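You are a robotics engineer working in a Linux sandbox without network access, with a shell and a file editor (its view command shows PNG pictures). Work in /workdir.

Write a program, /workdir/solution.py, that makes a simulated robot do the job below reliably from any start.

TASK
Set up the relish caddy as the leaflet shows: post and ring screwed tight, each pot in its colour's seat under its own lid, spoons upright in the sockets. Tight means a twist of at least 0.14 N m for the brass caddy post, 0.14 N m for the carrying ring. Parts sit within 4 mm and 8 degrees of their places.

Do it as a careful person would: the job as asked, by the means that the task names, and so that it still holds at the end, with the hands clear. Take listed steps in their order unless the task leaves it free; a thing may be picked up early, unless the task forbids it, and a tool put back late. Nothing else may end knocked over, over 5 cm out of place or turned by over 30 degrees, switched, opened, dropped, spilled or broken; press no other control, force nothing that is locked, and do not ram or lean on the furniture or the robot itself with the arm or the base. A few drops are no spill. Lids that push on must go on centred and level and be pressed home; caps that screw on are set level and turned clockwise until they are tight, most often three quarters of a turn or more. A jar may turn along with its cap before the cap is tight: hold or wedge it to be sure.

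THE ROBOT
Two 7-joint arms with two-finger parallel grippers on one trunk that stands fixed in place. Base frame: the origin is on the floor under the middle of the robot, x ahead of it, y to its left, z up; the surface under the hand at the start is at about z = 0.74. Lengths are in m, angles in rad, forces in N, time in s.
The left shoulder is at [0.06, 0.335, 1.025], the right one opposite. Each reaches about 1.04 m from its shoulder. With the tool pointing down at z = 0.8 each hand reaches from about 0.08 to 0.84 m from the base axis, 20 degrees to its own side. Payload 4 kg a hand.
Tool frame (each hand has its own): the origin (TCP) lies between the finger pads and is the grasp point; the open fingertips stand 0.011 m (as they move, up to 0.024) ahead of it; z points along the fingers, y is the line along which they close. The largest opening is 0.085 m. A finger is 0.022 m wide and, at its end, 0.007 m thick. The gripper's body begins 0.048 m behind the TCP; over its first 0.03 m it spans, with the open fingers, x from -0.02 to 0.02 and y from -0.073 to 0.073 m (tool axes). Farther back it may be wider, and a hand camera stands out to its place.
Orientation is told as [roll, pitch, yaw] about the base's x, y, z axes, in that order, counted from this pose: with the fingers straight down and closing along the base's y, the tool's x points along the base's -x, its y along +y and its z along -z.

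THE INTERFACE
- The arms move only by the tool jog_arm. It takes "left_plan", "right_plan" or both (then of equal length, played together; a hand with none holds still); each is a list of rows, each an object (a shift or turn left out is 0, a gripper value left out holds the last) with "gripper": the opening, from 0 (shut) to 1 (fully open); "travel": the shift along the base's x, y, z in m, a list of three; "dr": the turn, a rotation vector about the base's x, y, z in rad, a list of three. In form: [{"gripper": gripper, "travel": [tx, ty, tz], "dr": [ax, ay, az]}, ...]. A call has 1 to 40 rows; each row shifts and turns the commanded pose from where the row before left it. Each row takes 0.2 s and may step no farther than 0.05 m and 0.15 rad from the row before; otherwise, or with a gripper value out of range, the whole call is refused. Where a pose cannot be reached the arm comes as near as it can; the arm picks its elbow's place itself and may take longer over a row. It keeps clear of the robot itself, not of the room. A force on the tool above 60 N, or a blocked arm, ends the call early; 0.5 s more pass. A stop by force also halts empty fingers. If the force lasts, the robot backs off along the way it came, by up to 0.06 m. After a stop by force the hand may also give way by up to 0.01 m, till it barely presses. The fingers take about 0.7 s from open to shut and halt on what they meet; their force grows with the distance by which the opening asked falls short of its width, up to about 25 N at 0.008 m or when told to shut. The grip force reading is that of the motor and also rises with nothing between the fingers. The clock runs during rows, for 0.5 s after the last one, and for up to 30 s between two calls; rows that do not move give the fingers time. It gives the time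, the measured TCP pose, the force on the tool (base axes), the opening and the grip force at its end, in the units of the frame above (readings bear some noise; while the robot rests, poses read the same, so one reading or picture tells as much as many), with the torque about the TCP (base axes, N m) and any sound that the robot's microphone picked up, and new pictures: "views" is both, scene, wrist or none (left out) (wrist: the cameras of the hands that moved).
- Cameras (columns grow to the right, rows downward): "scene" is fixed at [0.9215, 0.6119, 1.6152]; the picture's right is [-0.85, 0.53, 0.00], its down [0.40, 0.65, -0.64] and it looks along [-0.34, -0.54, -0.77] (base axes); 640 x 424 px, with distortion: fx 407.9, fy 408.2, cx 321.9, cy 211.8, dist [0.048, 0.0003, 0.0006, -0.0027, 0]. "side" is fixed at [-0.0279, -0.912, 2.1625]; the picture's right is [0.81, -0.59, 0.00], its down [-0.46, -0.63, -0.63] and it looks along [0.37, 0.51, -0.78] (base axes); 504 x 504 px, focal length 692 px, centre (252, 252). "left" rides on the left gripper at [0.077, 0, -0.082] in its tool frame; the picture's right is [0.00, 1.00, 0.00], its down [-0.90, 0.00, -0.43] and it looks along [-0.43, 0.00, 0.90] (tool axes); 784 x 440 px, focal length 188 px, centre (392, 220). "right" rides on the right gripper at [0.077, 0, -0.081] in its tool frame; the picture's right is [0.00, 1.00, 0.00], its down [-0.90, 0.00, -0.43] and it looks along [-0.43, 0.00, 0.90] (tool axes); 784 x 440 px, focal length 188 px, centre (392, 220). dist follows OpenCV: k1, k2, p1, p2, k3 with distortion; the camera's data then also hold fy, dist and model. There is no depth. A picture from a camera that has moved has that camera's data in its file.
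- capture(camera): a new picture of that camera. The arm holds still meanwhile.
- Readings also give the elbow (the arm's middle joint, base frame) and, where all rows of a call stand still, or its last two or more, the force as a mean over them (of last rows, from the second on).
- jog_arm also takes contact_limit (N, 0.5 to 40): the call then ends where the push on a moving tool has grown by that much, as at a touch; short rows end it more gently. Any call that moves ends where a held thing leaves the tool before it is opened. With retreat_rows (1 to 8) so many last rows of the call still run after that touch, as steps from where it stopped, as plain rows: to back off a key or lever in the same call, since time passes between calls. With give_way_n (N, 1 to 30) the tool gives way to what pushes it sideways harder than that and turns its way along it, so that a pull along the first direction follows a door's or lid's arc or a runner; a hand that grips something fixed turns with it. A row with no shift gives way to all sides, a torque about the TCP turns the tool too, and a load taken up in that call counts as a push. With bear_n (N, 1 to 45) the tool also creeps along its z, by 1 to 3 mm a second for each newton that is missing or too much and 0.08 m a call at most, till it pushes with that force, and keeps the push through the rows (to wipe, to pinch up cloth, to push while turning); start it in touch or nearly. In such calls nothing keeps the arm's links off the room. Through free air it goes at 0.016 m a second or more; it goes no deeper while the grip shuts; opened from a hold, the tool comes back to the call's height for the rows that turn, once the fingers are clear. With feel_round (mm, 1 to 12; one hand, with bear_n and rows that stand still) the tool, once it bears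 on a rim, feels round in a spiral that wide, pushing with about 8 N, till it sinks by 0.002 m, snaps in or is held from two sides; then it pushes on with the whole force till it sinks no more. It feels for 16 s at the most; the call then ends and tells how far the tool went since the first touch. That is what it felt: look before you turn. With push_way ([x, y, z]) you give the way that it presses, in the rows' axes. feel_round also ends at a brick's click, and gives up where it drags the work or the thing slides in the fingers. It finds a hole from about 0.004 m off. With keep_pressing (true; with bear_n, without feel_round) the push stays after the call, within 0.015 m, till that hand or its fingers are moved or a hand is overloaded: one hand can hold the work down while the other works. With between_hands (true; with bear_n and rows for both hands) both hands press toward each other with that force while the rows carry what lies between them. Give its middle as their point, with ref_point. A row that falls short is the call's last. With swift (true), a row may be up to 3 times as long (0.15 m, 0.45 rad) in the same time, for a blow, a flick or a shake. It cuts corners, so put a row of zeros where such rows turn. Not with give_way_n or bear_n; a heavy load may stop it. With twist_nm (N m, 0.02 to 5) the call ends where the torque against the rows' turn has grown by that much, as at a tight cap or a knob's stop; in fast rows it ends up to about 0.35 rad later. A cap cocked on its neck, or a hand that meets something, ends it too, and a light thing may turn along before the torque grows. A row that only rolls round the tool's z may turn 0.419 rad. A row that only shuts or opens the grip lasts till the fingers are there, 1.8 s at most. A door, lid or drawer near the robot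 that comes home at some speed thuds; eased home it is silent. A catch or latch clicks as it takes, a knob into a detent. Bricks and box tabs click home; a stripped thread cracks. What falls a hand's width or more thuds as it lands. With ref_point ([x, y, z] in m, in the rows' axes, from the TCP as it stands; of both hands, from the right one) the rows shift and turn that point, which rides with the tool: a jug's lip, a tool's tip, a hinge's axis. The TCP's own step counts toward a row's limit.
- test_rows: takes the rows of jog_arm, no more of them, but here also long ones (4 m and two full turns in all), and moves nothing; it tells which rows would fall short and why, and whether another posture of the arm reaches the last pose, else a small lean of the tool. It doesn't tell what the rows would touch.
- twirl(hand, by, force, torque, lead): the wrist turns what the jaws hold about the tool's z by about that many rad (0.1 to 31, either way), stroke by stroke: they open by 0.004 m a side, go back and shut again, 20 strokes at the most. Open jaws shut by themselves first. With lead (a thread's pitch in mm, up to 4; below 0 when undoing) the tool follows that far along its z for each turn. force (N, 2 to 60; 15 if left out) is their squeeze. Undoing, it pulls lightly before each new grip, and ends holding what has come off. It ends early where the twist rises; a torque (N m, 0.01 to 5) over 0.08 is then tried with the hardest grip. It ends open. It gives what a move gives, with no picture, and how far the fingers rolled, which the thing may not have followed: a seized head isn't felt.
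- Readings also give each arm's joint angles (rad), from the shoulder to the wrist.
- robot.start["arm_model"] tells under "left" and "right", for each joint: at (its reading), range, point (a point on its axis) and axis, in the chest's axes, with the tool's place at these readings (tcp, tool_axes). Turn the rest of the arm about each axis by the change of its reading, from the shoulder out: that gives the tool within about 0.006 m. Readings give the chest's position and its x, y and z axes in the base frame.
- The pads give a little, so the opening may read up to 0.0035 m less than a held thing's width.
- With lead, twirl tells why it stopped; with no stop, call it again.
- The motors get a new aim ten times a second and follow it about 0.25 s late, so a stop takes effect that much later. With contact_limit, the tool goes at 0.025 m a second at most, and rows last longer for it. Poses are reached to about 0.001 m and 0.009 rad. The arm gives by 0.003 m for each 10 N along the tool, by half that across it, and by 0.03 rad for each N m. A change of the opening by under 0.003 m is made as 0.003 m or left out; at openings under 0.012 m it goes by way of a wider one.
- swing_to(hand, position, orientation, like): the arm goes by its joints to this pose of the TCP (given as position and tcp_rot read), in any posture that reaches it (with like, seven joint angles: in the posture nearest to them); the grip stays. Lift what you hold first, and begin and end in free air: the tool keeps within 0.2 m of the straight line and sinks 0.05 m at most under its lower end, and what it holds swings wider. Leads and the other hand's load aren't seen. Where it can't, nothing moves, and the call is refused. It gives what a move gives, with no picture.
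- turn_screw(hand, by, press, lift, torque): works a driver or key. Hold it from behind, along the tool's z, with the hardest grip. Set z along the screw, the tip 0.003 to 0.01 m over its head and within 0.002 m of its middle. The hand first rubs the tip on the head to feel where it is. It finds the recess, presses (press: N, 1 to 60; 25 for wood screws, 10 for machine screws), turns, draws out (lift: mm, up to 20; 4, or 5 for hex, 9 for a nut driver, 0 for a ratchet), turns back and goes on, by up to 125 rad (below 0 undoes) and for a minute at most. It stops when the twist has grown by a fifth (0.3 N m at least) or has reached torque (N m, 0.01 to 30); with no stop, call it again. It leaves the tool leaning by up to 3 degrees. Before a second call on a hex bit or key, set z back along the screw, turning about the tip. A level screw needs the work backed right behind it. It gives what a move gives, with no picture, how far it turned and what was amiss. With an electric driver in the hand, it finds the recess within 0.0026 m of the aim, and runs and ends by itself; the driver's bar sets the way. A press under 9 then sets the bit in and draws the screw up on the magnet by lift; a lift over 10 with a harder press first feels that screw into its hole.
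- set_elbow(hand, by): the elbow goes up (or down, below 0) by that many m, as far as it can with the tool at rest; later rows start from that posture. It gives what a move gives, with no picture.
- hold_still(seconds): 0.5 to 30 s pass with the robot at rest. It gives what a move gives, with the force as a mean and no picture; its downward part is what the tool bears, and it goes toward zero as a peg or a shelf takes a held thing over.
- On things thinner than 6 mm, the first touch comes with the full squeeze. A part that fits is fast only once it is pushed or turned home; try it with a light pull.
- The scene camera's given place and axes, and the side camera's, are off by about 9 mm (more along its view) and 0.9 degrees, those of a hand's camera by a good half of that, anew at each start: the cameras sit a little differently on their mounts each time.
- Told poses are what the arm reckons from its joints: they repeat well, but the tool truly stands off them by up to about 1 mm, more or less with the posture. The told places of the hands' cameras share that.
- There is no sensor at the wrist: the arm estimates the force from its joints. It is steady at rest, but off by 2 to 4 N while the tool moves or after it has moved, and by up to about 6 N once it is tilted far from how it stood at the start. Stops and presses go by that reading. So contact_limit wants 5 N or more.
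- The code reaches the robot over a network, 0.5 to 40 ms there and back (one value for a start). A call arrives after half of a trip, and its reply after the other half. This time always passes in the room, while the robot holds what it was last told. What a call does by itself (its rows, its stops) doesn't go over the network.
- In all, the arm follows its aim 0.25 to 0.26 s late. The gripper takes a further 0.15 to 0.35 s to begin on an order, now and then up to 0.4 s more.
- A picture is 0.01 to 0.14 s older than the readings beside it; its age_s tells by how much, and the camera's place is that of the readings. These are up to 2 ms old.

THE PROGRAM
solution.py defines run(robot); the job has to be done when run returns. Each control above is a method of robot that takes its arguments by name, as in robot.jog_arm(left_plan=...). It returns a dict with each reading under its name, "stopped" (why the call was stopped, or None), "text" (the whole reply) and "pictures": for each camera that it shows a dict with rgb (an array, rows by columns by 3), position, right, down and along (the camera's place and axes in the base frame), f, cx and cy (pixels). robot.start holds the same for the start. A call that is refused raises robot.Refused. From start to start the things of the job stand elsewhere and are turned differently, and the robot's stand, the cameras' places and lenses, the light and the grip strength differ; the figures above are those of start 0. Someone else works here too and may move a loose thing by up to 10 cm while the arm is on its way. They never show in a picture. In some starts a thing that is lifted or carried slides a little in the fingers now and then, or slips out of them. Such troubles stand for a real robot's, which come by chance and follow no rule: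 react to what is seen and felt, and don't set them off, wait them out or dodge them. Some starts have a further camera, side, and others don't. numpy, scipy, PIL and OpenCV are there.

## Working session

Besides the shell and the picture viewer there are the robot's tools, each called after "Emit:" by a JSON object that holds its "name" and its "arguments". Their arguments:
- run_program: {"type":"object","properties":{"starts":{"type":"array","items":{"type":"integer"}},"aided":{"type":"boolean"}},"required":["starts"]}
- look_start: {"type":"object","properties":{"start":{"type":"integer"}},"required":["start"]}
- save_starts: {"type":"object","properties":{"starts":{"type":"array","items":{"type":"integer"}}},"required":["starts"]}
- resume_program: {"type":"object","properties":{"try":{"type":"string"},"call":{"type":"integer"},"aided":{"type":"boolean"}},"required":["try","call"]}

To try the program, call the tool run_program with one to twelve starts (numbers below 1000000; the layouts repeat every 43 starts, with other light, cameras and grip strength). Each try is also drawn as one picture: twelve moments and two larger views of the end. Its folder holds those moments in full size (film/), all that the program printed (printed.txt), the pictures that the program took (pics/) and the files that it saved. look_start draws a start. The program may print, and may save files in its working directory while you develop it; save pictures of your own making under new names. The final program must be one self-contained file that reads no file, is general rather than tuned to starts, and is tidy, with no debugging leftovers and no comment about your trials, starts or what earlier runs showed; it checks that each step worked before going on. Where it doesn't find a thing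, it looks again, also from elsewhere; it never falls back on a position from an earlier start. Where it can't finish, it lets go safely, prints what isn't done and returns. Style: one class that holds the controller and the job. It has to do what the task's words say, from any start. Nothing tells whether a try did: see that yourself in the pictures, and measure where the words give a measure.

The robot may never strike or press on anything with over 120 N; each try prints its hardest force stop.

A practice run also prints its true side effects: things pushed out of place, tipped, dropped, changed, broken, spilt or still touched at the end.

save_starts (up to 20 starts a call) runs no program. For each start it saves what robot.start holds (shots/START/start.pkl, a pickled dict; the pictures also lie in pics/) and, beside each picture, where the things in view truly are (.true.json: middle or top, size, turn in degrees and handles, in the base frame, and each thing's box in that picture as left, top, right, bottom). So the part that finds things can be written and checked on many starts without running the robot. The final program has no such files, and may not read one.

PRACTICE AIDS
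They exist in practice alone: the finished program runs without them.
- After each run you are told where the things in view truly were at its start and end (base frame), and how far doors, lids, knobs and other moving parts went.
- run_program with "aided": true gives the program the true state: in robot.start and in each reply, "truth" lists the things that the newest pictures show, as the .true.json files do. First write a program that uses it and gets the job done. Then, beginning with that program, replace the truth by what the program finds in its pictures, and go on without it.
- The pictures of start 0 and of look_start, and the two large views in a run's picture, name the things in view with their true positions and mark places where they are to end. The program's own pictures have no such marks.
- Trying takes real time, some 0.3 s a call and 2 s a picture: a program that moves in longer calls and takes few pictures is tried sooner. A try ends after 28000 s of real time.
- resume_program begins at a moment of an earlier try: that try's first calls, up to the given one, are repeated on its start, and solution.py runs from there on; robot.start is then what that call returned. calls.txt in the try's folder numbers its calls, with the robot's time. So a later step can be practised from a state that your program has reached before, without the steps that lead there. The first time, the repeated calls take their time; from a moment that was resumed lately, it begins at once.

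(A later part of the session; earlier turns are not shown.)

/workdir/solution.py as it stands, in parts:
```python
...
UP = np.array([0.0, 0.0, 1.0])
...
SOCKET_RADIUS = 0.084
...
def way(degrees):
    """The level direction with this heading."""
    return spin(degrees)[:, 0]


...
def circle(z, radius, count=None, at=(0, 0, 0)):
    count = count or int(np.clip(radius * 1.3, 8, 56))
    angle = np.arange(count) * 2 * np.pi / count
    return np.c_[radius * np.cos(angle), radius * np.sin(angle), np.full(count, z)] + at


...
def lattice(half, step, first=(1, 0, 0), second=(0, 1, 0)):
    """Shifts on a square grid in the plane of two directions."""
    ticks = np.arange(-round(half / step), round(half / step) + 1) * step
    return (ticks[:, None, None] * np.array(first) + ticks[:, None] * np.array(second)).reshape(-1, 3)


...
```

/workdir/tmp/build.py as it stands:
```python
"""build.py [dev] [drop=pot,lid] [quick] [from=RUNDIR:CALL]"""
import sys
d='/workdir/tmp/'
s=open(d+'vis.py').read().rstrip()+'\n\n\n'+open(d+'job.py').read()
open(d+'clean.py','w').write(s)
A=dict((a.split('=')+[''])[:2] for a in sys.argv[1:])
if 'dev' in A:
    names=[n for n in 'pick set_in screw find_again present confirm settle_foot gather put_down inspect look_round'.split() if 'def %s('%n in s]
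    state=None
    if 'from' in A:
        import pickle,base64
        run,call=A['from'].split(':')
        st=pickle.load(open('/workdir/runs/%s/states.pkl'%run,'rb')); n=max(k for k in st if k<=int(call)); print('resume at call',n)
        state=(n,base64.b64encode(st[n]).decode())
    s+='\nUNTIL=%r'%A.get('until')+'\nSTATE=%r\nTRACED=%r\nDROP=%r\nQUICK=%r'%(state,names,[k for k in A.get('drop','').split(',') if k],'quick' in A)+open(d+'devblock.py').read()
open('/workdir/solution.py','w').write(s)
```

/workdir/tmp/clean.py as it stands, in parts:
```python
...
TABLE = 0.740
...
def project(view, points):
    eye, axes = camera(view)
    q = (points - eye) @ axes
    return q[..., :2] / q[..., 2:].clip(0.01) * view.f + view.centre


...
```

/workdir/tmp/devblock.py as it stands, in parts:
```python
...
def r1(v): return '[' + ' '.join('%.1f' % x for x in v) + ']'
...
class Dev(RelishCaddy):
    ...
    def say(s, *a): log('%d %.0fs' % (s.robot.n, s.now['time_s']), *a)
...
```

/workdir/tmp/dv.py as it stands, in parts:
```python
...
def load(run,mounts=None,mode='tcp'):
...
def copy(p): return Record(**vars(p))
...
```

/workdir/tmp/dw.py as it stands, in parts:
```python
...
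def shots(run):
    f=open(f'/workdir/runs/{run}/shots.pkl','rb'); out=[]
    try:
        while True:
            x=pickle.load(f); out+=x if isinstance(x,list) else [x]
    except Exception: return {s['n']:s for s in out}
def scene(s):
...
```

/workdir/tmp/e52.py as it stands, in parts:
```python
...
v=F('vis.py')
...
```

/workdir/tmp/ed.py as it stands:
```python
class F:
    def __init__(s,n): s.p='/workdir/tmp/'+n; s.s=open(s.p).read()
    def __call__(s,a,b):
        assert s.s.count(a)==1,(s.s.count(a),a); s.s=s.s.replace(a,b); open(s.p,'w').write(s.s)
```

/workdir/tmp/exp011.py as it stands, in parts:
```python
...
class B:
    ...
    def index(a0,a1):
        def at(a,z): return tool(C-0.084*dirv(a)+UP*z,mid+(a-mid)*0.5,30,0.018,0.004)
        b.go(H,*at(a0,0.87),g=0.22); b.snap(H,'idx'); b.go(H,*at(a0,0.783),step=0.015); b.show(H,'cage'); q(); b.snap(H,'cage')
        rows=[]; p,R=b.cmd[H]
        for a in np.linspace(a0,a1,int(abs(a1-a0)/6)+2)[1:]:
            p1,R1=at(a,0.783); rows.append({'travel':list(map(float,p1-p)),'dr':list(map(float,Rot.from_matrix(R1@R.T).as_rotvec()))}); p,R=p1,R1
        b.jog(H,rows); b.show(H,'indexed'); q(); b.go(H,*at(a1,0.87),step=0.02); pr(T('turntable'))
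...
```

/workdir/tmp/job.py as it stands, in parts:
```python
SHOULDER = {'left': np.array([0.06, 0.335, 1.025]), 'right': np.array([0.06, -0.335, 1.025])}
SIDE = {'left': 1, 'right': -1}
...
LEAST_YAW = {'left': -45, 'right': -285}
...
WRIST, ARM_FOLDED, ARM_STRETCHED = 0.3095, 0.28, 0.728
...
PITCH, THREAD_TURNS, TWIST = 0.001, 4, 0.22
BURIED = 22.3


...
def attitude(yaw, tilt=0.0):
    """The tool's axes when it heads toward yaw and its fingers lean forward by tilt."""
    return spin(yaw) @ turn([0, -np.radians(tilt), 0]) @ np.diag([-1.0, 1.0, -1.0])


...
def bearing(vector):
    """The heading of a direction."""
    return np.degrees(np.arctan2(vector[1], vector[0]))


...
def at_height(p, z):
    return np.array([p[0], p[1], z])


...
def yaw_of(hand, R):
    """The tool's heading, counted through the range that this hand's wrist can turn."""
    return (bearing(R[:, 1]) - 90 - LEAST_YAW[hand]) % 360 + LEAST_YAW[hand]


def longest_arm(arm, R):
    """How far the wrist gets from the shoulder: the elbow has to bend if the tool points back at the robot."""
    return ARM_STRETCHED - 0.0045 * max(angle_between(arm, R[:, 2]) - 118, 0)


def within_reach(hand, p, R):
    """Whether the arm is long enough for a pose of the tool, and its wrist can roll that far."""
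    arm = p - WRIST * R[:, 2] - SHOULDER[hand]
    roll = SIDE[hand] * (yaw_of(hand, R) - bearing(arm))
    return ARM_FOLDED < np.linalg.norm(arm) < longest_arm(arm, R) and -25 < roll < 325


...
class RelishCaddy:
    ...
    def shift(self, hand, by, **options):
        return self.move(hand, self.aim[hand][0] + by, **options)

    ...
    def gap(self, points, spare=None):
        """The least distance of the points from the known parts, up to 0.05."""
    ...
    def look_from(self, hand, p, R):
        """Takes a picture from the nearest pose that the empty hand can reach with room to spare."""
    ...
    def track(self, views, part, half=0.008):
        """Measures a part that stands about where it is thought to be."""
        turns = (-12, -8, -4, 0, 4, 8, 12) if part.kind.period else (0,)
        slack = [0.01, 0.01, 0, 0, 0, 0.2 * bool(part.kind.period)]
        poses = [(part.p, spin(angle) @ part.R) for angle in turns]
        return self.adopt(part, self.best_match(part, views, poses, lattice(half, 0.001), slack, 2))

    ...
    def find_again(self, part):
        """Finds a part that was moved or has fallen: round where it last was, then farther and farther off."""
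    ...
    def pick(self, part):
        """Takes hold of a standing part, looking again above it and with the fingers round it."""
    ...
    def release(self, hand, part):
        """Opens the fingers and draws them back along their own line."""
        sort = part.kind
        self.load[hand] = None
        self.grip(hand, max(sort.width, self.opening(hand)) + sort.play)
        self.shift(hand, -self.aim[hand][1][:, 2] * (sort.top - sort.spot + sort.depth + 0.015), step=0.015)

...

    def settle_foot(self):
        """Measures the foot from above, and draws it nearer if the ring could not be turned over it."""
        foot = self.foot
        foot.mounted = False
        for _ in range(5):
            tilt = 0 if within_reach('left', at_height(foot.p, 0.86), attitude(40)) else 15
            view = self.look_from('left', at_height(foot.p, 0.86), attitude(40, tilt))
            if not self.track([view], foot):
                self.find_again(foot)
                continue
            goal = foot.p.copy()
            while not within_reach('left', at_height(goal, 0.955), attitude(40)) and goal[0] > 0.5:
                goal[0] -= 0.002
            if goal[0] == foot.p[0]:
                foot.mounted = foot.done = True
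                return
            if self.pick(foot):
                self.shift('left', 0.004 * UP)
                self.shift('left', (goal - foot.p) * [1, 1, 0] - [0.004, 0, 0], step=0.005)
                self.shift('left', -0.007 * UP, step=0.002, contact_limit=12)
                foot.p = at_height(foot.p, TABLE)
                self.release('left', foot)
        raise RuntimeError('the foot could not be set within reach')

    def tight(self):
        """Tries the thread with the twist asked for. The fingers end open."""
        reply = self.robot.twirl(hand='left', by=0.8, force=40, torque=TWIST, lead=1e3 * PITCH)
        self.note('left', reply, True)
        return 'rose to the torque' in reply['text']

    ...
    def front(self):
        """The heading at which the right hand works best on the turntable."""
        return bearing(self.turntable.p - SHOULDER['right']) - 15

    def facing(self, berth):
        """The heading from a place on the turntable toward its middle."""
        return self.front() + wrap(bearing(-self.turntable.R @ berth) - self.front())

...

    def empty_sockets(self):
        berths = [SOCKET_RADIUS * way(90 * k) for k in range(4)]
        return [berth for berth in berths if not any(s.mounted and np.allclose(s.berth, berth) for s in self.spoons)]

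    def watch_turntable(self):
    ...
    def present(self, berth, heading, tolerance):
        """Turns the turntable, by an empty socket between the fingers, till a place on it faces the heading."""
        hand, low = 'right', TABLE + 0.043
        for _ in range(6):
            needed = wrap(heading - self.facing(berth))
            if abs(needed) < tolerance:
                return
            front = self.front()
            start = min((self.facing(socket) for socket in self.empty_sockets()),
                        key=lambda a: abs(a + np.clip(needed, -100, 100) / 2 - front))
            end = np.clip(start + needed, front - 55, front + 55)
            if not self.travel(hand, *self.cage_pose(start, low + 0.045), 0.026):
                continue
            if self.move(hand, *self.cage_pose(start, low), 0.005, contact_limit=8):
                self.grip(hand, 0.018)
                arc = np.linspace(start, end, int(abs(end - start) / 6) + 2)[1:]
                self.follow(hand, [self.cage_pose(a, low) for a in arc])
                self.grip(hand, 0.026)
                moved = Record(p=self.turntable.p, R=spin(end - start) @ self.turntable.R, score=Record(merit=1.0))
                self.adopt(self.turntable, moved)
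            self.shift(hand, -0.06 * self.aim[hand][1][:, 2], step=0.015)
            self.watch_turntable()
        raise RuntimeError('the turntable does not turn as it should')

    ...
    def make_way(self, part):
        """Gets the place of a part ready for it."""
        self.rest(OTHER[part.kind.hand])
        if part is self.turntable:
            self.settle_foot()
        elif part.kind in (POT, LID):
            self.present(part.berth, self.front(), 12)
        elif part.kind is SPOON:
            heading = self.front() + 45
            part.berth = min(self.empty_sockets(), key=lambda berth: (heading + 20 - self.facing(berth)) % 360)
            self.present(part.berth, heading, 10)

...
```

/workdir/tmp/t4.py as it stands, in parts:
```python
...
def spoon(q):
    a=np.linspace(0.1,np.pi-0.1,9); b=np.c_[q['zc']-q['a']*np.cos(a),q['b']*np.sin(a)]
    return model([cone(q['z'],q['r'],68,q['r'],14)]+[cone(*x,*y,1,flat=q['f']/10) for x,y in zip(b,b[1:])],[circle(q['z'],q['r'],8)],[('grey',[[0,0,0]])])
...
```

Emit:
{"name": "resume_program", "arguments": {"try": "029_start67", "call": 201, "aided": true}}

```text
start 67: the program ran to its end; ended at 595 s after 14 calls; force stops 0; side effects: none; picture: runs/031_start67/film.png
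truly, at the start (base frame, m): caddy foot middle [0.597, 0.232, 0.773], turned 155.0 degrees; caddy turntable middle [0.611, 0.555, 0.761], turned -56.0 degrees; red relish pot middle [0.63, -0.098, 0.771], turned -90.0 degrees; red pot lid middle [0.54, -0.022, 0.759], turned -90.0 degrees; green relish pot middle [0.63, 0.054, 0.771], turned -90.0 degrees; green pot lid middle [0.54, -0.174, 0.759], turned -90.0 degrees; yellow relish pot middle [0.63, -0.174, 0.771], turned -90.0 degrees; yellow pot lid middle [0.54, 0.054, 0.759], turned -90.0 degrees; blue relish pot middle [0.63, -0.022, 0.771], turned -90.0 degrees; blue pot lid middle [0.54, -0.098, 0.759], turned -90.0 degrees; relish spoon middle [0.712, 0.03, 0.793], turned -90.0 degrees; relish spoon middle [0.712, -0.03, 0.793], turned -90.0 degrees; relish spoon middle [0.712, -0.09, 0.793], turned -90.0 degrees; relish spoon middle [0.712, -0.15, 0.793], turned -90.0 degrees; brass caddy post middle [0.682, 0.404, 0.791], turned -91.0 degrees; carrying ring middle [0.532, 0.407, 0.771], turned -91.0 degrees
truly, at the end (base frame, m): caddy foot middle [0.515, 0.253, 0.773], turned 156.0 degrees; caddy turntable middle [0.515, 0.253, 0.777], turned 40.0 degrees; red relish pot middle [0.63, -0.098, 0.771], turned -90.0 degrees; red pot lid middle [0.54, -0.022, 0.759], turned -90.0 degrees; green relish pot middle [0.63, 0.054, 0.771], turned -90.0 degrees; green pot lid middle [0.54, -0.174, 0.759], turned -90.0 degrees; yellow relish pot middle [0.63, -0.174, 0.771], turned -90.0 degrees; yellow pot lid middle [0.54, 0.054, 0.759], turned -90.0 degrees; blue relish pot middle [0.63, -0.022, 0.771], turned -90.0 degrees; blue pot lid middle [0.54, -0.098, 0.759], turned -90.0 degrees; relish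 spoon middle [0.712, 0.03, 0.793], turned -90.0 degrees; relish spoon middle [0.712, -0.03, 0.793], turned -90.0 degrees; relish spoon middle [0.712, -0.09, 0.793], turned -90.0 degrees; relish spoon middle [0.712, -0.15, 0.793], turned -90.0 degrees; brass caddy post middle [0.515, 0.253, 0.843], turned 167.0 degrees; carrying ring middle [0.515, 0.253, 0.909], turned 109.0 degrees
start [0.4102, 0.1289, 0.9164] yaw -130 [0.7, 0.497, -0.333, 2.098, -0.737, -0.302, 0.74] [0.216, -0.2061, 1.3961] ['taken']
40.0
rest [0.5205, -0.2709, 0.9798] yaw -130 [-1.189, 0.653, -1.267, 2.065, -0.087, 0.379, 1.093] [0.1441, -0.5669, 1.3631] []
front 37.266954405811695 [np.float64(-140.0), np.float64(-50.00000000000001), np.float64(39.99999999999999), np.float64(130.0)] [np.float64(-95.0), np.float64(-5.000000000000007), np.float64(85.0), np.float64(175.0)]
0 [0.5249, -0.2217, 0.9805] yaw -146 [-0.754, 0.318, -0.934, 2.096, -0.19, 0.283, 0.684] [0.1471, -0.4221, 1.4261] []
3 [0.5305, -0.1739, 0.9799] yaw -161 [0.136, 0.229, -0.213, 1.974, 0.117, 0.438, -0.098] [0.154, -0.3229, 1.435] []
6 [0.5358, -0.1257, 0.9806] yaw -177 [0.501, 0.339, 0.005, 1.737, 0.229, 0.744, -0.586] [0.185, -0.2679, 1.422] []
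9 [0.5402, -0.0778, 0.9796] yaw -193 [0.604, 0.494, 0.051, 1.447, 0.155, 1.051, -0.852] [0.2269, -0.2211, 1.3949] []
12 [0.5458, -0.0311, 0.9799] yaw -208 [0.632, 0.637, 0.079, 1.173, 0.03, 1.286, -1.073] [0.2659, -0.1859, 1.3628] []
15 [0.5511, 0.0175, 0.9791] yaw -224 [0.621, 0.766, 0.089, 0.93, -0.122, 1.459, -1.312] [0.3011, -0.1638, 1.3271] []
18 [0.556, 0.0669, 0.9801] yaw -240 [0.611, 0.846, 0.091, 0.787, -0.264, 1.508, -1.58] [0.3222, -0.154, 1.3031] []
21 [0.5609, 0.1142, 0.98] yaw -255 [0.611, 0.853, 0.087, 0.808, -0.393, 1.393, -1.817] [0.3232, -0.1521, 1.301] []
24 [0.5665, 0.1625, 0.9798] yaw -271 [0.648, 0.81, 0.098, 0.951, -0.503, 1.143, -2.026] [0.307, -0.1502, 1.314] []
27 [0.5679, 0.1787, 0.9462] yaw -277 [0.663, 0.813, 0.086, 1.08, -0.557, 0.951, -2.039] [0.305, -0.1459, 1.3131] []
30 [0.5678, 0.1787, 0.845] yaw -277 [0.637, 0.927, 0.028, 1.196, -0.616, 0.744, -1.906] [0.334, -0.1339, 1.2771] []
33 [0.5678, 0.1786, 0.8447] yaw -276 [0.635, 0.929, 0.024, 1.19, -0.614, 0.749, -1.899] [0.3348, -0.1341, 1.2759] []
```

```bash
cd /workdir/tmp && cat > t44.py <<'EOF'
from dw import *
ims=[]
for run in ('028_start57','028_start60','028_start61','028_start56'):
    S=shots(run); ks=[k for k in sorted(S) if S[k]['hand']=='left']
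    late=[S[k] for k in ks if S[k]['mount']['margin']<10][0]
    s=dict(S[ks[0]],mount=late['mount'],parts=late['parts']); job,v=scene(s)
    xs=np.arange(0.95,0.55,-0.001); ys=np.arange(0.5,-0.3,-0.001)
    P=np.stack([*np.meshgrid(xs,ys,indexing='ij'),np.full((len(xs),len(ys)),TABLE)],-1)
    im=cv2.remap(v.rgb,np.float32(project(v,P)),None,cv2.INTER_LINEAR).copy()
    for x in (0.7,0.75,0.8,0.85): r=int(round((0.95-x)*1000)); im[r,::4]=(255,0,0); cv2.putText(im,str(x),(2,r-2),0,.4,(255,0,0))
    for y in (0,0.2,0.4): c=int(round((0.5-y)*1000)); im[::4,c]=(255,0,0)
    cv2.putText(im,'%s rack %s'%(run,np.round(job.rack.p[:2],3)),(300,385),0,.6,(255,255,0),2)
    ims.append(im[:400,:800])
cv2.imwrite('a.png',np.vstack([np.hstack(ims[:2]),np.hstack(ims[2:])])[...,::-1])
EOF
python3 t44.py
```

```text
(no output)
```

View /workdir/tmp/a.png

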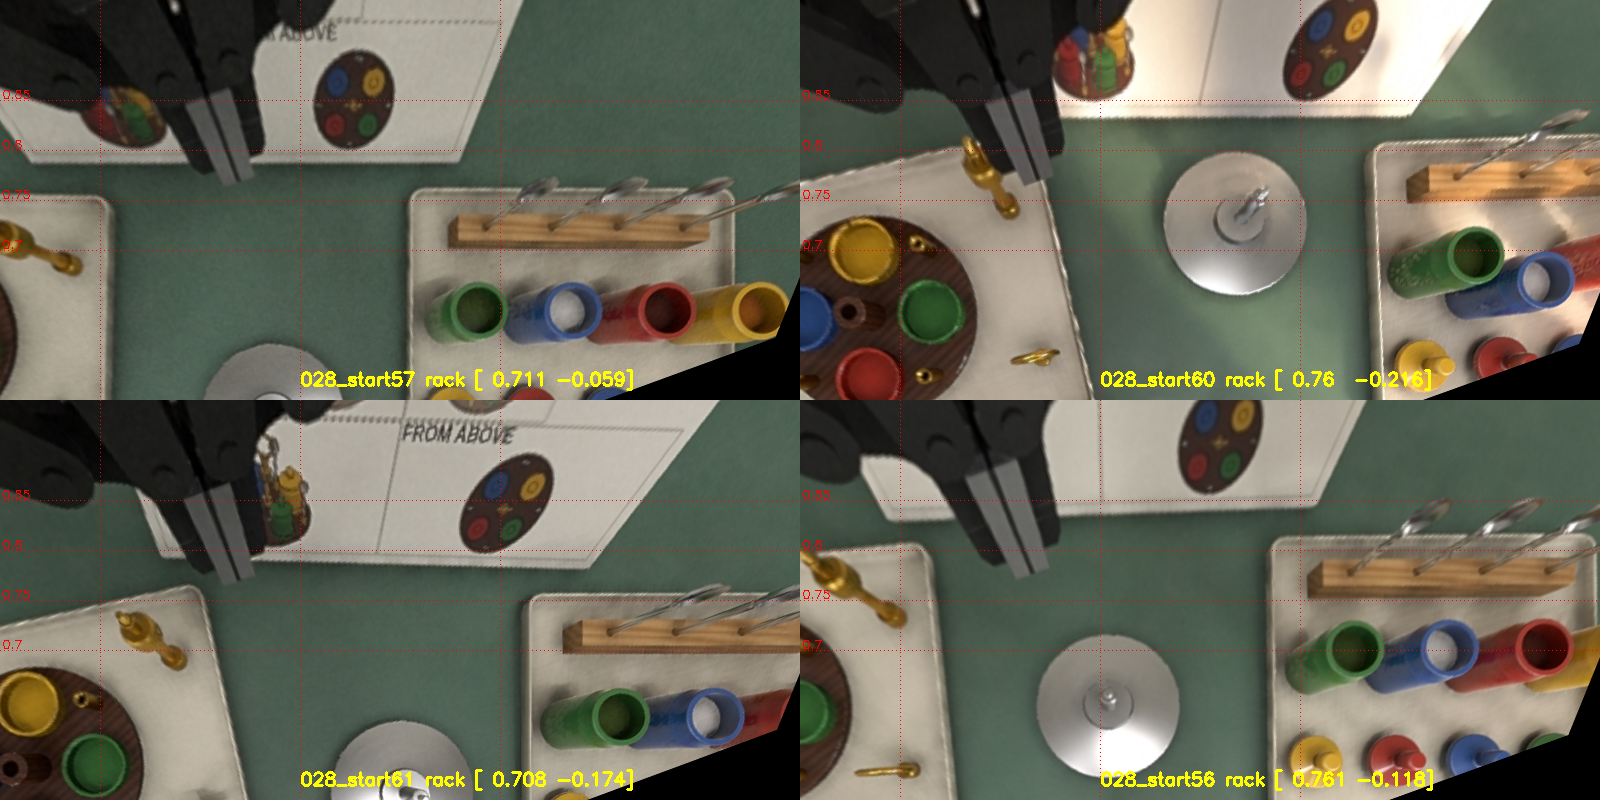

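```bash
cd /workdir/tmp && cat > e53.py <<'EOF'
from ed import F
f=F('job.py')
f('''    roll = SIDE[hand] * (yaw_of(hand, R) - bearing(arm))
    return ARM_FOLDED < np.linalg.norm(arm) < longest_arm(arm, R) and -25 < roll < 325
''','''    yaw = yaw_of(hand, R)
    rolls = -25 < SIDE[hand] * (yaw - bearing(arm)) < 325 and 3 < yaw - LEAST_YAW[hand] < 357
    return rolls and ARM_FOLDED < np.linalg.norm(arm) < longest_arm(arm, R)
''')
s=f.s
a=s.index('    def settle_foot(self):'); b=s.index('    def tight(self):')
f(s[a:b],'''    def suits_foot(self, place, spare):
        """Whether the left hand can turn the ring over a place, and the turntable has room there.

        The leaflet stands behind the line of the spoon rack.
        """
        return (place[0] + spare < self.rack.p[0] - 0.03
                and within_reach('left', at_height(place, 0.955 + spare), attitude(40))
                and self.gap(place + 1e-3 * circle(24, 98), self.foot) > 0.012 + spare)

    def settle_foot(self):
        """Measures the foot from above, and draws it to the nearest suitable place if it doesn't stand on one."""
        foot = self.foot
        foot.mounted = False
        for _ in range(6):
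            tilt = 0 if within_reach('left', at_height(foot.p, 0.86), attitude(40)) else 15
            view = self.look_from('left', at_height(foot.p, 0.86), attitude(40, tilt))
            if not self.track([view], foot):
                self.find_again(foot)
                continue
            places = foot.p + sorted(lattice(0.14, 0.004), key=np.linalg.norm)
            goal = next((place for place in places if self.suits_foot(place, 0.012)), None)
            if goal is None or self.suits_foot(foot.p, 0):
                foot.mounted = foot.done = True
                return
            if self.pick(foot):
                self.shift('left', 0.004 * UP)
                self.shift('left', (goal - foot.p) * [1, 1, 0], step=0.005)
                self.shift('left', -0.007 * UP, step=0.002, contact_limit=12)
                foot.p = at_height(foot.p, TABLE)
                self.release('left', foot)
        raise RuntimeError('the foot could not be set on a suitable place')

''')
f('''        return bearing(self.turntable.p - SHOULDER['right']) - 15
''','''        return min(bearing(self.turntable.p - SHOULDER['right']) - 15, 42)
''')
f('''        berths = [SOCKET_RADIUS * way(90 * k) for k in range(4)]
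        return [berth for berth in berths if not any(s.mounted and np.allclose(s.berth, berth) for s in self.spoons)]
''','''        return [socket for socket in SOCKETS if not self.holds_spoon(socket)]
''')
f('''    def empty_sockets(self):
        return [socket for socket in SOCKETS if not self.holds_spoon(socket)]
''','''    def holds_spoon(self, socket):
        return any(spoon.mounted and np.allclose(spoon.berth, socket) for spoon in self.spoons)
''')
f('''            start = min((self.facing(socket) for socket in self.empty_sockets()),
                        key=lambda a: abs(a + np.clip(needed, -100, 100) / 2 - front))
''','''            handiest = front - np.clip(needed, -100, 100) / 2
            start = self.facing(min((socket for socket in SOCKETS if abs(self.facing(socket) - front) < 58),
                                    key=lambda near: abs(self.facing(near) - handiest) + 30 * self.holds_spoon(near)))
''')
f('''by an empty socket between the fingers''','''by a socket between the fingers''')
f('''            part.berth = min(self.empty_sockets(), key=lambda berth: (heading + 20 - self.facing(berth)) % 360)
''','''            empty = [socket for socket in SOCKETS if not self.holds_spoon(socket)]
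            part.berth = min(empty, key=lambda socket: (heading + 20 - self.facing(socket)) % 360)
''')
f('''BURIED = 22.3
''','''SOCKETS = [SOCKET_RADIUS * way(90 * k) for k in range(4)]
BURIED = 22.3
''')
EOF
python3 e53.py && grep -n "empty_sockets\|berth" job.py | cut -c1-170; cd .. && python3 tmp/build.py && awk 'length>120{print FILENAME":"FNR": "$0}' solution.py
```

```text
180:            pot.berth = lid.berth = SEAT_RADIUS * way(45 + 90 * k)
183:        """Enters a part whose place is not yet known. Its berth is where it belongs on the turntable."""
184:        part = Record(name=name, kind=sort, shape=shape, p=None, R=np.eye(3), berth=np.zeros(3),
562:        holes = [self.rack.p + 1e-3 * x * self.rack.R[:, 0] for x in RACK_HOLES] + [socket] * int(spoon.berth.any())
580:            part.berth = np.zeros(3)
742:            return hand == SPOON.hand and part.berth.any() and 15 < tilt < 52
827:        offset = base.R @ part.berth if base is self.turntable else 0
847:            return self.facing(part.berth)
1040:    def facing(self, berth):
1042:        return self.front() + wrap(bearing(-self.turntable.R @ berth) - self.front())
1051:        return any(spoon.mounted and np.allclose(spoon.berth, socket) for spoon in self.spoons)
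1059:    def present(self, berth, heading, tolerance):
1063:            needed = wrap(heading - self.facing(berth))
1092:            self.present(part.berth, self.front(), 12)
1096:            part.berth = min(empty, key=lambda socket: (heading + 20 - self.facing(socket)) % 360)
1097:            self.present(part.berth, heading, 10)
```

```bash
cd /workdir && python3 - <<'EOF'
import json,glob,re
seen={}
for f in sorted(glob.glob('shots/*/pics/*scene*.true.json')):
    k=int(f.split('/')[1])%43
    d=json.load(open(f)); d=d if isinstance(d,list) else d.get('things',d)
    T={t['name']:t.get('centre') for t in d}
    if 'caddy foot' in T: seen[k]=(T['caddy foot'][:2],T.get('green relish pot',[0,0])[:2],T.get('carrying ring',[0,0])[:2])
for k in sorted(seen,key=lambda k:seen[k][0][0]): print(k,*seen[k])
EOF
```

```text
9 [0.536, 0.142] [0.624, -0.057] [0.536, 0.321]
14 [0.537, 0.226] [0.63, 0.054] [0.533, 0.427]
40 [0.553, 0.13] [0.63, -0.046] [0.542, 0.288]
41 [0.558, 0.14] [0.625, -0.056] [0.539, 0.295]
18 [0.56, 0.101] [0.625, -0.059] [0.543, 0.289]
38 [0.578, 0.073] [0.627, -0.1] [0.542, 0.289]
8 [0.581, 0.194] [0.636, 0.046] [0.544, 0.383]
33 [0.584, 0.126] [0.63, -0.046] [0.538, 0.321]
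16 [0.585, 0.179] [0.632, 0.004] [0.541, 0.362]
4 [0.588, 0.142] [0.625, -0.053] [0.539, 0.314]
26 [0.589, 0.112] [0.63, -0.046] [0.547, 0.319]
37 [0.59, 0.103] [0.676, -0.087] [0.588, 0.281]
19 [0.594, 0.135] [0.63, -0.046] [0.531, 0.309]
24 [0.597, 0.232] [0.63, 0.054] [0.532, 0.407]
5 [0.597, 0.135] [0.683, -0.029] [0.581, 0.304]
39 [0.604, 0.14] [0.63, -0.046] [0.532, 0.316]
28 [0.611, 0.03] [0.68, -0.146] [0.593, 0.228]
11 [0.614, 0.103] [0.681, -0.071] [0.592, 0.266]
36 [0.618, 0.136] [0.633, -0.053] [0.547, 0.319]
1 [0.62, 0.113] [0.631, -0.037] [0.538, 0.296]
34 [0.624, 0.129] [0.68, -0.046] [0.596, 0.348]
22 [0.629, 0.167] [0.63, 0.004] [0.531, 0.339]
29 [0.632, 0.072] [0.633, -0.103] [0.531, 0.255]
30 [0.634, 0.132] [0.68, -0.046] [0.589, 0.292]
25 [0.639, 0.138] [0.634, -0.05] [0.534, 0.31]
27 [0.639, 0.09] [0.68, -0.096] [0.59, 0.292]
7 [0.639, 0.166] [0.629, 0.012] [0.547, 0.33]
6 [0.641, 0.051] [0.674, -0.159] [0.585, 0.215]
13 [0.643, 0.192] [0.679, -0.005] [0.58, 0.384]
12 [0.647, 0.06] [0.675, -0.11] [0.583, 0.258]
32 [0.649, 0.237] [0.629, 0.059] [0.539, 0.424]
0 [0.654, 0.047] [0.68, -0.146] [0.595, 0.248]
15 [0.657, 0.038] [0.63, -0.146] [0.538, 0.222]
42 [0.658, 0.164] [0.68, -0.046] [0.582, 0.303]
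10 [0.67, 0.094] [0.679, -0.077] [0.581, 0.297]
20 [0.671, 0.138] [0.636, -0.058] [0.54, 0.315]
35 [0.671, 0.156] [0.63, -0.046] [0.543, 0.317]
31 [0.672, 0.099] [0.682, -0.074] [0.588, 0.265]
3 [0.68, 0.13] [0.626, -0.03] [0.539, 0.292]
21 [0.683, 0.136] [0.675, -0.047] [0.595, 0.344]
23 [0.686, 0.143] [0.681, -0.065] [0.594, 0.305]
2 [0.7, 0.124] [0.674, -0.076] [0.582, 0.267]
17 [0.723, 0.068] [0.674, -0.106] [0.592, 0.256]
```

```bash
cd /workdir/tmp && cat > e54.py <<'EOF'
from ed import F
f=F('job.py')
f("self.rack.p[0] - 0.03\n","self.rack.p[0] - 0.025\n")
d=F('devblock.py')
d('''    skipped = False
''','''    shifted = False
    def settle_foot(s):
        if FOOTS and not s.shifted:
            s.shifted = True; T = {(.537, .226): (.467, .296), (.536, .142): (.44, .142), (.611, .03): (.53, -.025), (.68, .13): (.708, .13), (.597, .232): (.56, .292), (.578, .073): (.49, .025)}
            goal = T[min(T, key=lambda k: np.linalg.norm(k - s.foot.p[:2]))]
            s.suits_foot = lambda place, spare: np.linalg.norm(place[:2] - goal) < 0.008 - spare / 3
            super().settle_foot(); del s.suits_foot; s.say('  INJECT foot', r1(1e3 * s.foot.p))
        super().settle_foot(); s.say('  FOUND foot settled', r1(1e3 * s.foot.p))
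    skipped = False
''')
b=F('build.py')
b("s+='\\nUNTIL=%r'%A.get('until')","s+='\\nFOOTS=%r'%('foot' in A)+'\\nUNTIL=%r'%A.get('until')")
EOF
python3 e54.py && cd .. && python3 tmp/build.py dev foot && tail -n 150 solution.py | head -12
```

```text
UNTIL=None
STATE=None
TRACED=['pick', 'set_in', 'screw', 'find_again', 'present', 'confirm', 'settle_foot', 'gather', 'put_down', 'inspect', 'look_round']
DROP=[]
QUICK=False

# ---- practice-only logging ----
import pickle, time, traceback, random, sys
TRUE = {'foot': 'caddy foot', 'turntable': 'caddy turntable', 'post': 'brass caddy post', 'ring': 'carrying ring'}
def tname(n): return TRUE.get(n) or ('relish spoon' if 'spoon' in n else n.replace(' pot', ' relish pot').replace(' lid', ' pot lid'))
def r1(v): return '[' + ' '.join('%.1f' % x for x in v) + ']'
LOG = open('log.txt', 'w')
```

Emit:
{"name": "run_program", "arguments": {"starts": [100,95,114,89,110,81], "aided": true}}

```text
start 100: the program ran to its end; ended at 1399 s after 699 calls; force stops 0; side effects: none; picture: runs/032_start100/film.png
truly, at the start (base frame, m): caddy foot middle [0.537, 0.226, 0.773], turned 35.0 degrees; caddy turntable middle [0.61, 0.576, 0.761], turned -56.0 degrees; red relish pot middle [0.63, -0.098, 0.771], turned -90.0 degrees; red pot lid middle [0.54, -0.022, 0.759], turned -90.0 degrees; green relish pot middle [0.63, 0.054, 0.771], turned -90.0 degrees; green pot lid middle [0.54, -0.174, 0.759], turned -90.0 degrees; yellow relish pot middle [0.63, -0.174, 0.771], turned -90.0 degrees; yellow pot lid middle [0.54, 0.054, 0.759], turned -90.0 degrees; blue relish pot middle [0.63, -0.022, 0.771], turned -90.0 degrees; blue pot lid middle [0.54, -0.098, 0.759], turned -90.0 degrees; relish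 spoon middle [0.712, 0.03, 0.793], turned -90.0 degrees; relish spoon middle [0.712, -0.03, 0.793], turned -90.0 degrees; relish spoon middle [0.712, -0.09, 0.793], turned -90.0 degrees; relish spoon middle [0.712, -0.15, 0.793], turned -90.0 degrees; brass caddy post middle [0.683, 0.424, 0.791], turned -91.0 degrees; carrying ring middle [0.533, 0.427, 0.771], turned -91.0 degrees
truly, at the end (base frame, m): caddy foot middle [0.473, 0.268, 0.773], turned 30.0 degrees; caddy turntable middle [0.473, 0.267, 0.777], turned 175.0 degrees; red relish pot middle [0.52, 0.305, 0.795], turned 131.0 degrees; red pot lid middle [0.521, 0.305, 0.831], turned 129.0 degrees; green relish pot middle [0.434, 0.314, 0.795], turned -48.0 degrees; green pot lid middle [0.436, 0.314, 0.831], turned -144.0 degrees; yellow relish pot middle [0.426, 0.229, 0.795], turned -52.0 degrees; yellow pot lid middle [0.426, 0.23, 0.831], turned -53.0 degrees; blue relish pot middle [0.511, 0.22, 0.795], turned -6.0 degrees; blue pot lid middle [0.51, 0.22, 0.831], turned 40.0 degrees; relish spoon middle [0.387, 0.272, 0.817], turned -128.0 degrees; relish spoon middle [0.48, 0.353, 0.817], turned 149.0 degrees; relish spoon middle [0.553, 0.26, 0.817], turned 52.0 degrees; relish spoon middle [0.467, 0.183, 0.817], turned -30.0 degrees; brass caddy post middle [0.473, 0.268, 0.843], turned 165.0 degrees; carrying ring middle [0.473, 0.268, 0.909], turned 104.0 degrees
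The caddy is set up.
real 2204 cpu 155 MB 308

start 95: the program ran to its end; ended at 1057 s after 544 calls; force stops 0; side effects: none; picture: runs/032_start95/film.png
truly, at the start (base frame, m): caddy foot middle [0.536, 0.142, 0.773], turned 0.0 degrees; caddy turntable middle [0.613, 0.47, 0.761], turned -56.0 degrees; red relish pot middle [0.627, -0.209, 0.771], turned -89.0 degrees; red pot lid middle [0.536, -0.135, 0.759], turned -89.0 degrees; green relish pot middle [0.624, -0.057, 0.771], turned -89.0 degrees; green pot lid middle [0.539, -0.287, 0.759], turned -89.0 degrees; yellow relish pot middle [0.629, -0.285, 0.771], turned -89.0 degrees; yellow pot lid middle [0.534, -0.059, 0.759], turned -89.0 degrees; blue relish pot middle [0.626, -0.133, 0.771], turned -89.0 degrees; blue pot lid middle [0.537, -0.211, 0.759], turned -89.0 degrees; relish spoon middle [0.707, -0.079, 0.793], turned -89.0 degrees; relish spoon middle [0.708, -0.139, 0.793], turned -89.0 degrees; relish spoon middle [0.709, -0.199, 0.793], turned -89.0 degrees; relish spoon middle [0.71, -0.259, 0.793], turned -89.0 degrees; brass caddy post middle [0.686, 0.319, 0.791], turned -91.0 degrees; carrying ring middle [0.536, 0.321, 0.771], turned -91.0 degrees
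truly, at the end (base frame, m): caddy foot middle [0.445, 0.141, 0.773], turned -3.0 degrees; caddy turntable middle [0.445, 0.141, 0.777], turned 170.0 degrees; red relish pot middle [0.495, 0.174, 0.795], turned 122.0 degrees; red pot lid middle [0.496, 0.173, 0.831], turned 122.0 degrees; green relish pot middle [0.411, 0.191, 0.795], turned -148.0 degrees; green pot lid middle [0.412, 0.191, 0.831], turned -151.0 degrees; yellow relish pot middle [0.395, 0.107, 0.795], turned -53.0 degrees; yellow pot lid middle [0.395, 0.108, 0.831], turned -53.0 degrees; blue relish pot middle [0.479, 0.091, 0.795], turned 34.0 degrees; blue pot lid middle [0.478, 0.09, 0.831], turned 35.0 degrees; relish spoon middle [0.359, 0.155, 0.817], turned -134.0 degrees; relish spoon middle [0.458, 0.226, 0.817], turned 136.0 degrees; relish spoon middle [0.528, 0.129, 0.817], turned 49.0 degrees; relish spoon middle [0.43, 0.056, 0.817], turned -33.0 degrees; brass caddy post middle [0.445, 0.141, 0.843], turned 167.0 degrees; carrying ring middle [0.445, 0.141, 0.909], turned 105.0 degrees
The caddy is set up.
real 1723 cpu 66 MB 308

start 114: the program ran to its end; ended at 1123 s after 563 calls; force stops 0; side effects: none; picture: runs/032_start114/film.png
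truly, at the start (base frame, m): caddy foot middle [0.611, 0.03, 0.773], turned -63.0 degrees; caddy turntable middle [0.654, 0.384, 0.761], turned -50.0 degrees; red relish pot middle [0.68, -0.298, 0.771], turned -90.0 degrees; red pot lid middle [0.59, -0.222, 0.759], turned -90.0 degrees; green relish pot middle [0.68, -0.146, 0.771], turned -90.0 degrees; green pot lid middle [0.59, -0.374, 0.759], turned -90.0 degrees; yellow relish pot middle [0.68, -0.374, 0.771], turned -90.0 degrees; yellow pot lid middle [0.59, -0.146, 0.759], turned -90.0 degrees; blue relish pot middle [0.68, -0.222, 0.771], turned -90.0 degrees; blue pot lid middle [0.59, -0.298, 0.759], turned -90.0 degrees; relish spoon middle [0.762, -0.17, 0.793], turned -90.0 degrees; relish spoon middle [0.762, -0.23, 0.793], turned -90.0 degrees; relish spoon middle [0.762, -0.29, 0.793], turned -90.0 degrees; relish spoon middle [0.762, -0.35, 0.793], turned -90.0 degrees; brass caddy post middle [0.743, 0.242, 0.791], turned -85.0 degrees; carrying ring middle [0.594, 0.228, 0.771], turned -85.0 degrees
truly, at the end (base frame, m): caddy foot middle [0.533, 0.014, 0.773], turned -68.0 degrees; caddy turntable middle [0.533, 0.014, 0.777], turned 155.0 degrees; red relish pot middle [0.591, 0.034, 0.795], turned 105.0 degrees; red pot lid middle [0.591, 0.033, 0.831], turned 100.0 degrees; green relish pot middle [0.514, 0.071, 0.795], turned -165.0 degrees; green pot lid middle [0.515, 0.071, 0.831], turned -164.0 degrees; yellow relish pot middle [0.476, -0.005, 0.795], turned -70.0 degrees; yellow pot lid middle [0.477, -0.005, 0.831], turned -69.0 degrees; blue relish pot middle [0.553, -0.043, 0.795], turned 19.0 degrees; blue pot lid middle [0.553, -0.043, 0.831], turned 14.0 degrees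; relish spoon middle [0.454, 0.05, 0.817], turned -149.0 degrees; relish spoon middle [0.566, 0.092, 0.817], turned 121.0 degrees; relish spoon middle [0.607, -0.02, 0.817], turned 39.0 degrees; relish spoon middle [0.498, -0.062, 0.817], turned -49.0 degrees; brass caddy post middle [0.533, 0.014, 0.843], turned 170.0 degrees; carrying ring middle [0.533, 0.014, 0.909], turned 103.0 degrees
The caddy is set up.
real 1762 cpu 68 MB 309

start 89: the program ran to its end; ended at 1108 s after 569 calls; force stops 0; side effects: none; picture: runs/032_start89/film.png
truly, at the start (base frame, m): caddy foot middle [0.68, 0.13, 0.773], turned -84.0 degrees; caddy turntable middle [0.615, 0.442, 0.761], turned -55.0 degrees; red relish pot middle [0.628, -0.182, 0.771], turned -89.0 degrees; red pot lid middle [0.537, -0.108, 0.759], turned -89.0 degrees; green relish pot middle [0.626, -0.03, 0.771], turned -89.0 degrees; green pot lid middle [0.54, -0.26, 0.759], turned -89.0 degrees; yellow relish pot middle [0.63, -0.258, 0.771], turned -89.0 degrees; yellow pot lid middle [0.536, -0.032, 0.759], turned -89.0 degrees; blue relish pot middle [0.627, -0.106, 0.771], turned -89.0 degrees; blue pot lid middle [0.539, -0.184, 0.759], turned -89.0 degrees; relish spoon middle [0.709, -0.053, 0.793], turned -89.0 degrees; relish spoon middle [0.71, -0.113, 0.793], turned -89.0 degrees; relish spoon middle [0.711, -0.173, 0.793], turned -89.0 degrees; relish spoon middle [0.712, -0.233, 0.793], turned -89.0 degrees; brass caddy post middle [0.689, 0.292, 0.791], turned -90.0 degrees; carrying ring middle [0.539, 0.292, 0.771], turned -90.0 degrees
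truly, at the end (base frame, m): caddy foot middle [0.592, 0.126, 0.773], turned -95.0 degrees; caddy turntable middle [0.592, 0.125, 0.777], turned 160.0 degrees; red relish pot middle [0.647, 0.15, 0.795], turned 113.0 degrees; red pot lid middle [0.648, 0.149, 0.831], turned 113.0 degrees; green relish pot middle [0.567, 0.18, 0.795], turned -159.0 degrees; green pot lid middle [0.569, 0.18, 0.831], turned -161.0 degrees; yellow relish pot middle [0.537, 0.101, 0.795], turned -61.0 degrees; yellow pot lid middle [0.537, 0.102, 0.831], turned -63.0 degrees; blue relish pot middle [0.617, 0.07, 0.795], turned 24.0 degrees; blue pot lid middle [0.616, 0.07, 0.831], turned 26.0 degrees; relish spoon middle [0.511, 0.152, 0.817], turned -144.0 degrees; relish spoon middle [0.619, 0.207, 0.817], turned 126.0 degrees; relish spoon middle [0.671, 0.1, 0.817], turned 46.0 degrees; relish spoon middle [0.565, 0.048, 0.817], turned -44.0 degrees; brass caddy post middle [0.592, 0.126, 0.843], turned 156.0 degrees; carrying ring middle [0.592, 0.126, 0.909], turned 97.0 degrees
The caddy is set up.
real 1847 cpu 108 MB 308

start 110: the program ran to its end; ended at 1065 s after 572 calls; force stops 0; side effects: none; picture: runs/032_start110/film.png
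truly, at the start (base frame, m): caddy foot middle [0.597, 0.232, 0.773], turned 155.0 degrees; caddy turntable middle [0.611, 0.555, 0.761], turned -56.0 degrees; red relish pot middle [0.63, -0.098, 0.771], turned -90.0 degrees; red pot lid middle [0.54, -0.022, 0.759], turned -90.0 degrees; green relish pot middle [0.63, 0.054, 0.771], turned -90.0 degrees; green pot lid middle [0.54, -0.174, 0.759], turned -90.0 degrees; yellow relish pot middle [0.63, -0.174, 0.771], turned -90.0 degrees; yellow pot lid middle [0.54, 0.054, 0.759], turned -90.0 degrees; blue relish pot middle [0.63, -0.022, 0.771], turned -90.0 degrees; blue pot lid middle [0.54, -0.098, 0.759], turned -90.0 degrees; relish spoon middle [0.712, 0.03, 0.793], turned -90.0 degrees; relish spoon middle [0.712, -0.03, 0.793], turned -90.0 degrees; relish spoon middle [0.712, -0.09, 0.793], turned -90.0 degrees; relish spoon middle [0.712, -0.15, 0.793], turned -90.0 degrees; brass caddy post middle [0.682, 0.404, 0.791], turned -91.0 degrees; carrying ring middle [0.532, 0.407, 0.771], turned -91.0 degrees
truly, at the end (base frame, m): caddy foot middle [0.564, 0.245, 0.773], turned 152.0 degrees; caddy turntable middle [0.565, 0.245, 0.777], turned 168.0 degrees; red relish pot middle [0.616, 0.276, 0.795], turned 119.0 degrees; red pot lid middle [0.617, 0.275, 0.831], turned 124.0 degrees; green relish pot middle [0.533, 0.296, 0.795], turned -154.0 degrees; green pot lid middle [0.534, 0.296, 0.831], turned -154.0 degrees; yellow relish pot middle [0.513, 0.213, 0.795], turned -58.0 degrees; yellow pot lid middle [0.514, 0.214, 0.831], turned -57.0 degrees; blue relish pot middle [0.596, 0.193, 0.795], turned 31.0 degrees; blue pot lid middle [0.595, 0.193, 0.831], turned 32.0 degrees; relish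 spoon middle [0.48, 0.261, 0.817], turned -136.0 degrees; relish spoon middle [0.58, 0.329, 0.817], turned 134.0 degrees; relish spoon middle [0.647, 0.23, 0.817], turned 48.0 degrees; relish spoon middle [0.546, 0.163, 0.817], turned -36.0 degrees; brass caddy post middle [0.564, 0.245, 0.843], turned 166.0 degrees; carrying ring middle [0.564, 0.245, 0.909], turned 106.0 degrees
The caddy is set up.
real 1745 cpu 72 MB 310

start 81: the program ran to its end; ended at 443 s after 176 calls; force stops 0; side effects: none; picture: runs/032_start81/film.png
truly, at the start (base frame, m): caddy foot middle [0.578, 0.073, 0.773], turned -125.0 degrees; caddy turntable middle [0.615, 0.44, 0.761], turned -54.0 degrees; red relish pot middle [0.629, -0.252, 0.771], turned -89.0 degrees; red pot lid middle [0.538, -0.177, 0.759], turned -89.0 degrees; green relish pot middle [0.627, -0.1, 0.771], turned -89.0 degrees; green pot lid middle [0.54, -0.329, 0.759], turned -89.0 degrees; yellow relish pot middle [0.63, -0.328, 0.771], turned -89.0 degrees; yellow pot lid middle [0.537, -0.101, 0.759], turned -89.0 degrees; blue relish pot middle [0.628, -0.176, 0.771], turned -89.0 degrees; blue pot lid middle [0.539, -0.253, 0.759], turned -89.0 degrees; relish spoon middle [0.71, -0.122, 0.793], turned -89.0 degrees; relish spoon middle [0.711, -0.182, 0.793], turned -89.0 degrees; relish spoon middle [0.711, -0.242, 0.793], turned -89.0 degrees; relish spoon middle [0.712, -0.302, 0.793], turned -89.0 degrees; brass caddy post middle [0.692, 0.291, 0.791], turned -89.0 degrees; carrying ring middle [0.542, 0.289, 0.771], turned -89.0 degrees
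truly, at the end (base frame, m): caddy foot middle [0.488, 0.084, 0.773], turned -169.0 degrees; caddy turntable middle [0.489, 0.084, 0.777], turned -95.0 degrees; red relish pot middle [0.629, -0.252, 0.771], turned -89.0 degrees; red pot lid middle [0.538, -0.177, 0.759], turned -89.0 degrees; green relish pot middle [0.627, -0.1, 0.771], turned -89.0 degrees; green pot lid middle [0.54, -0.329, 0.759], turned -89.0 degrees; yellow relish pot middle [0.63, -0.328, 0.771], turned -89.0 degrees; yellow pot lid middle [0.537, -0.101, 0.759], turned -89.0 degrees; blue relish pot middle [0.628, -0.176, 0.771], turned -89.0 degrees; blue pot lid middle [0.539, -0.253, 0.759], turned -89.0 degrees; relish spoon middle [0.71, -0.122, 0.793], turned -89.0 degrees; relish spoon middle [0.711, -0.182, 0.793], turned -89.0 degrees; relish spoon middle [0.711, -0.242, 0.793], turned -89.0 degrees; relish spoon middle [0.712, -0.302, 0.793], turned -89.0 degrees; brass caddy post middle [0.488, 0.084, 0.843], turned 127.0 degrees; carrying ring middle [0.488, 0.084, 0.909], turned 64.0 degrees
Stopped: the ring does not get tight
Not done: ring, yellow pot, blue pot, red pot, green pot, yellow lid, blue lid, red lid, green lid, spoon 1, spoon 2, spoon 3, spoon 4
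real 770 cpu 33 MB 307
```

```bash
cd /workdir && sed -n '/calibrate left/,$p' runs/032_start81/log.txt | cut -c1-230 | tail -n 60
```

```text
30 83s calibrate left True [-0.0 6.1 -8.5] [-0.08 -0.21 -0.31]  err[0.5 -0.8 0.5] dyaw -0.2
30 83s settle_foot
32 88s      track foot ok 0.60/0.96/0.93 d0.6 err[0.4 0.3 0.5]
32 88s pick foot
34 90s      track foot ok 0.69/0.95/0.91 d0.3 err[0.6 0.5 0.5]
37 93s      still_there foot 0.68/0.97/0.85 d[-0.2 0.2 0.0]  err[0.5 0.7 0.5]
41 101s   lower free False F [-1.8, 2.6, 2.2] o 0.014
45 106s      track foot ok 0.68/0.94/0.93 d0.3 err[0.6 -0.2 0.5]
45 106s   INJECT foot [491.6 24.8 740.0]
47 107s      track foot ok 0.67/0.94/0.93 d0.2 err[0.5 -0.1 0.5]
47 107s pick foot
49 109s      track foot ok 0.64/0.92/0.91 d0.1 err[0.6 0.0 0.5]
52 112s      still_there foot 0.67/0.99/0.85 d[0.1 0.3 0.0]  err[0.7 0.3 0.5]
56 118s   lower free False F [-0.7, -0.5, 3.6] o 0.014
60 123s      track foot ok 0.66/0.93/0.93 d0.4 err[0.2 -0.1 0.5]
60 123s   FOUND foot settled [492.2 59.9 740.0]
60 123s pick turntable
62 126s      track turntable ok 0.73/0.99/0.89 d0.3 err[0.7 -0.6 0.5] dyaw -0.2
65 129s      still_there turntable 0.68/0.99/0.78 d[-0.2 -0.2 0.0]  err[0.5 -0.8 0.5] dyaw -0.2
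68 132s      measure_load turntable ok 0.69/0.99/0.68 d0.4 err[0.4 0.1 0.5] dyaw -0.1
68 132s set_in turntable
72 141s      still_there foot 0.67/0.69/0.31 d[1.2 -1.0 0.0]  err[1.4 -1.1 0.5]
72 141s      measure_load turntable ok 0.60/0.99/0.72 d1.3 err[1.1 -0.3 -0.1] dyaw 0.3
77 151s   lower stop [0.1 0.4 -0.5] F [0.6, -0.3, -1.8] o 0.028
79 153s confirm turntable
83 157s      track turntable ok 0.68/0.99/0.88 d0.9 err[0.3 0.3 0.5] dyaw 0.0
83 157s      sits_right turntable 0.70/0.99/0.88 d[0.0 -0.0 0.1]  err[0.3 0.2 0.6] dyaw 0.0
83 157s pick post
85 160s      track post ok 0.67/0.99/1.00 d0.1 err[0.7 -0.8 0.0]
88 164s      still_there post 0.64/0.99/1.00 d[0.2 0.3 0.0]  err[0.9 -0.5 0.0]
91 168s      measure_load post ok 0.61/0.99/0.72 d0.2 err[0.1 0.1 0.1]
91 168s set_in post
95 179s      track turntable ok 0.71/0.78/0.80 d0.5 err[0.7 -0.0 0.5] dyaw 0.1
95 179s      measure_load post ok 0.55/0.99/0.73 d0.3 err[0.5 -0.7 -0.2]
97 184s   lower stop [0.1 -1.1 -0.0] F [1.2, -0.7, 0.1] o 0.0255
97 184s screw post
   | 120 twirl fingers rolled: 0.035 | strokes: 2 | stopped: the twist at the wrist rose to the torque asked for
122 287s confirm post
126 292s      track turntable ok 0.68/0.97/0.91 d0.2 err[0.5 0.1 0.5] dyaw -0.0
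126 292s      sits_right post 0.57/0.99/1.00 d[0.2 1.0 -0.2]  err[-0.1 0.0 -0.2]
126 292s pick ring
128 295s      track ring ok 0.63/0.93/1.00 d0.7 err[0.7 -0.5 1.0] dyaw 0.8
131 299s      still_there ring 0.58/0.99/1.00 d[-0.2 0.3 0.0]  err[0.5 -0.2 1.0] dyaw 1.3
133 301s set_in ring
134 309s   SLID ring [1.2 0.1 4.3] tilt 0 at [0.491, 0.059, 0.936]
135 312s   q6 right [-0.663, 0.648, -1.161, 2.334, -0.099, -0.042, 0.997] tilt -45
137 312s      track turntable ok 0.66/0.80/0.87 d0.3 err[0.8 0.1 0.5] dyaw 0.0
137 312s      track post ok 0.55/0.99/1.00 d0.8 err[0.5 -0.3 0.0]
137 312s      measure_load ring ok 0.64/0.98/0.55 d3.8 err[0.2 -0.7 1.7] dyaw -0.5
139 316s   lower stop [-0.3 -0.4 1.0] F [0.9, -1.8, 0.1] o 0.0055
139 316s screw ring
   | 170 twirl fingers rolled: 0.803 | strokes: 1
```

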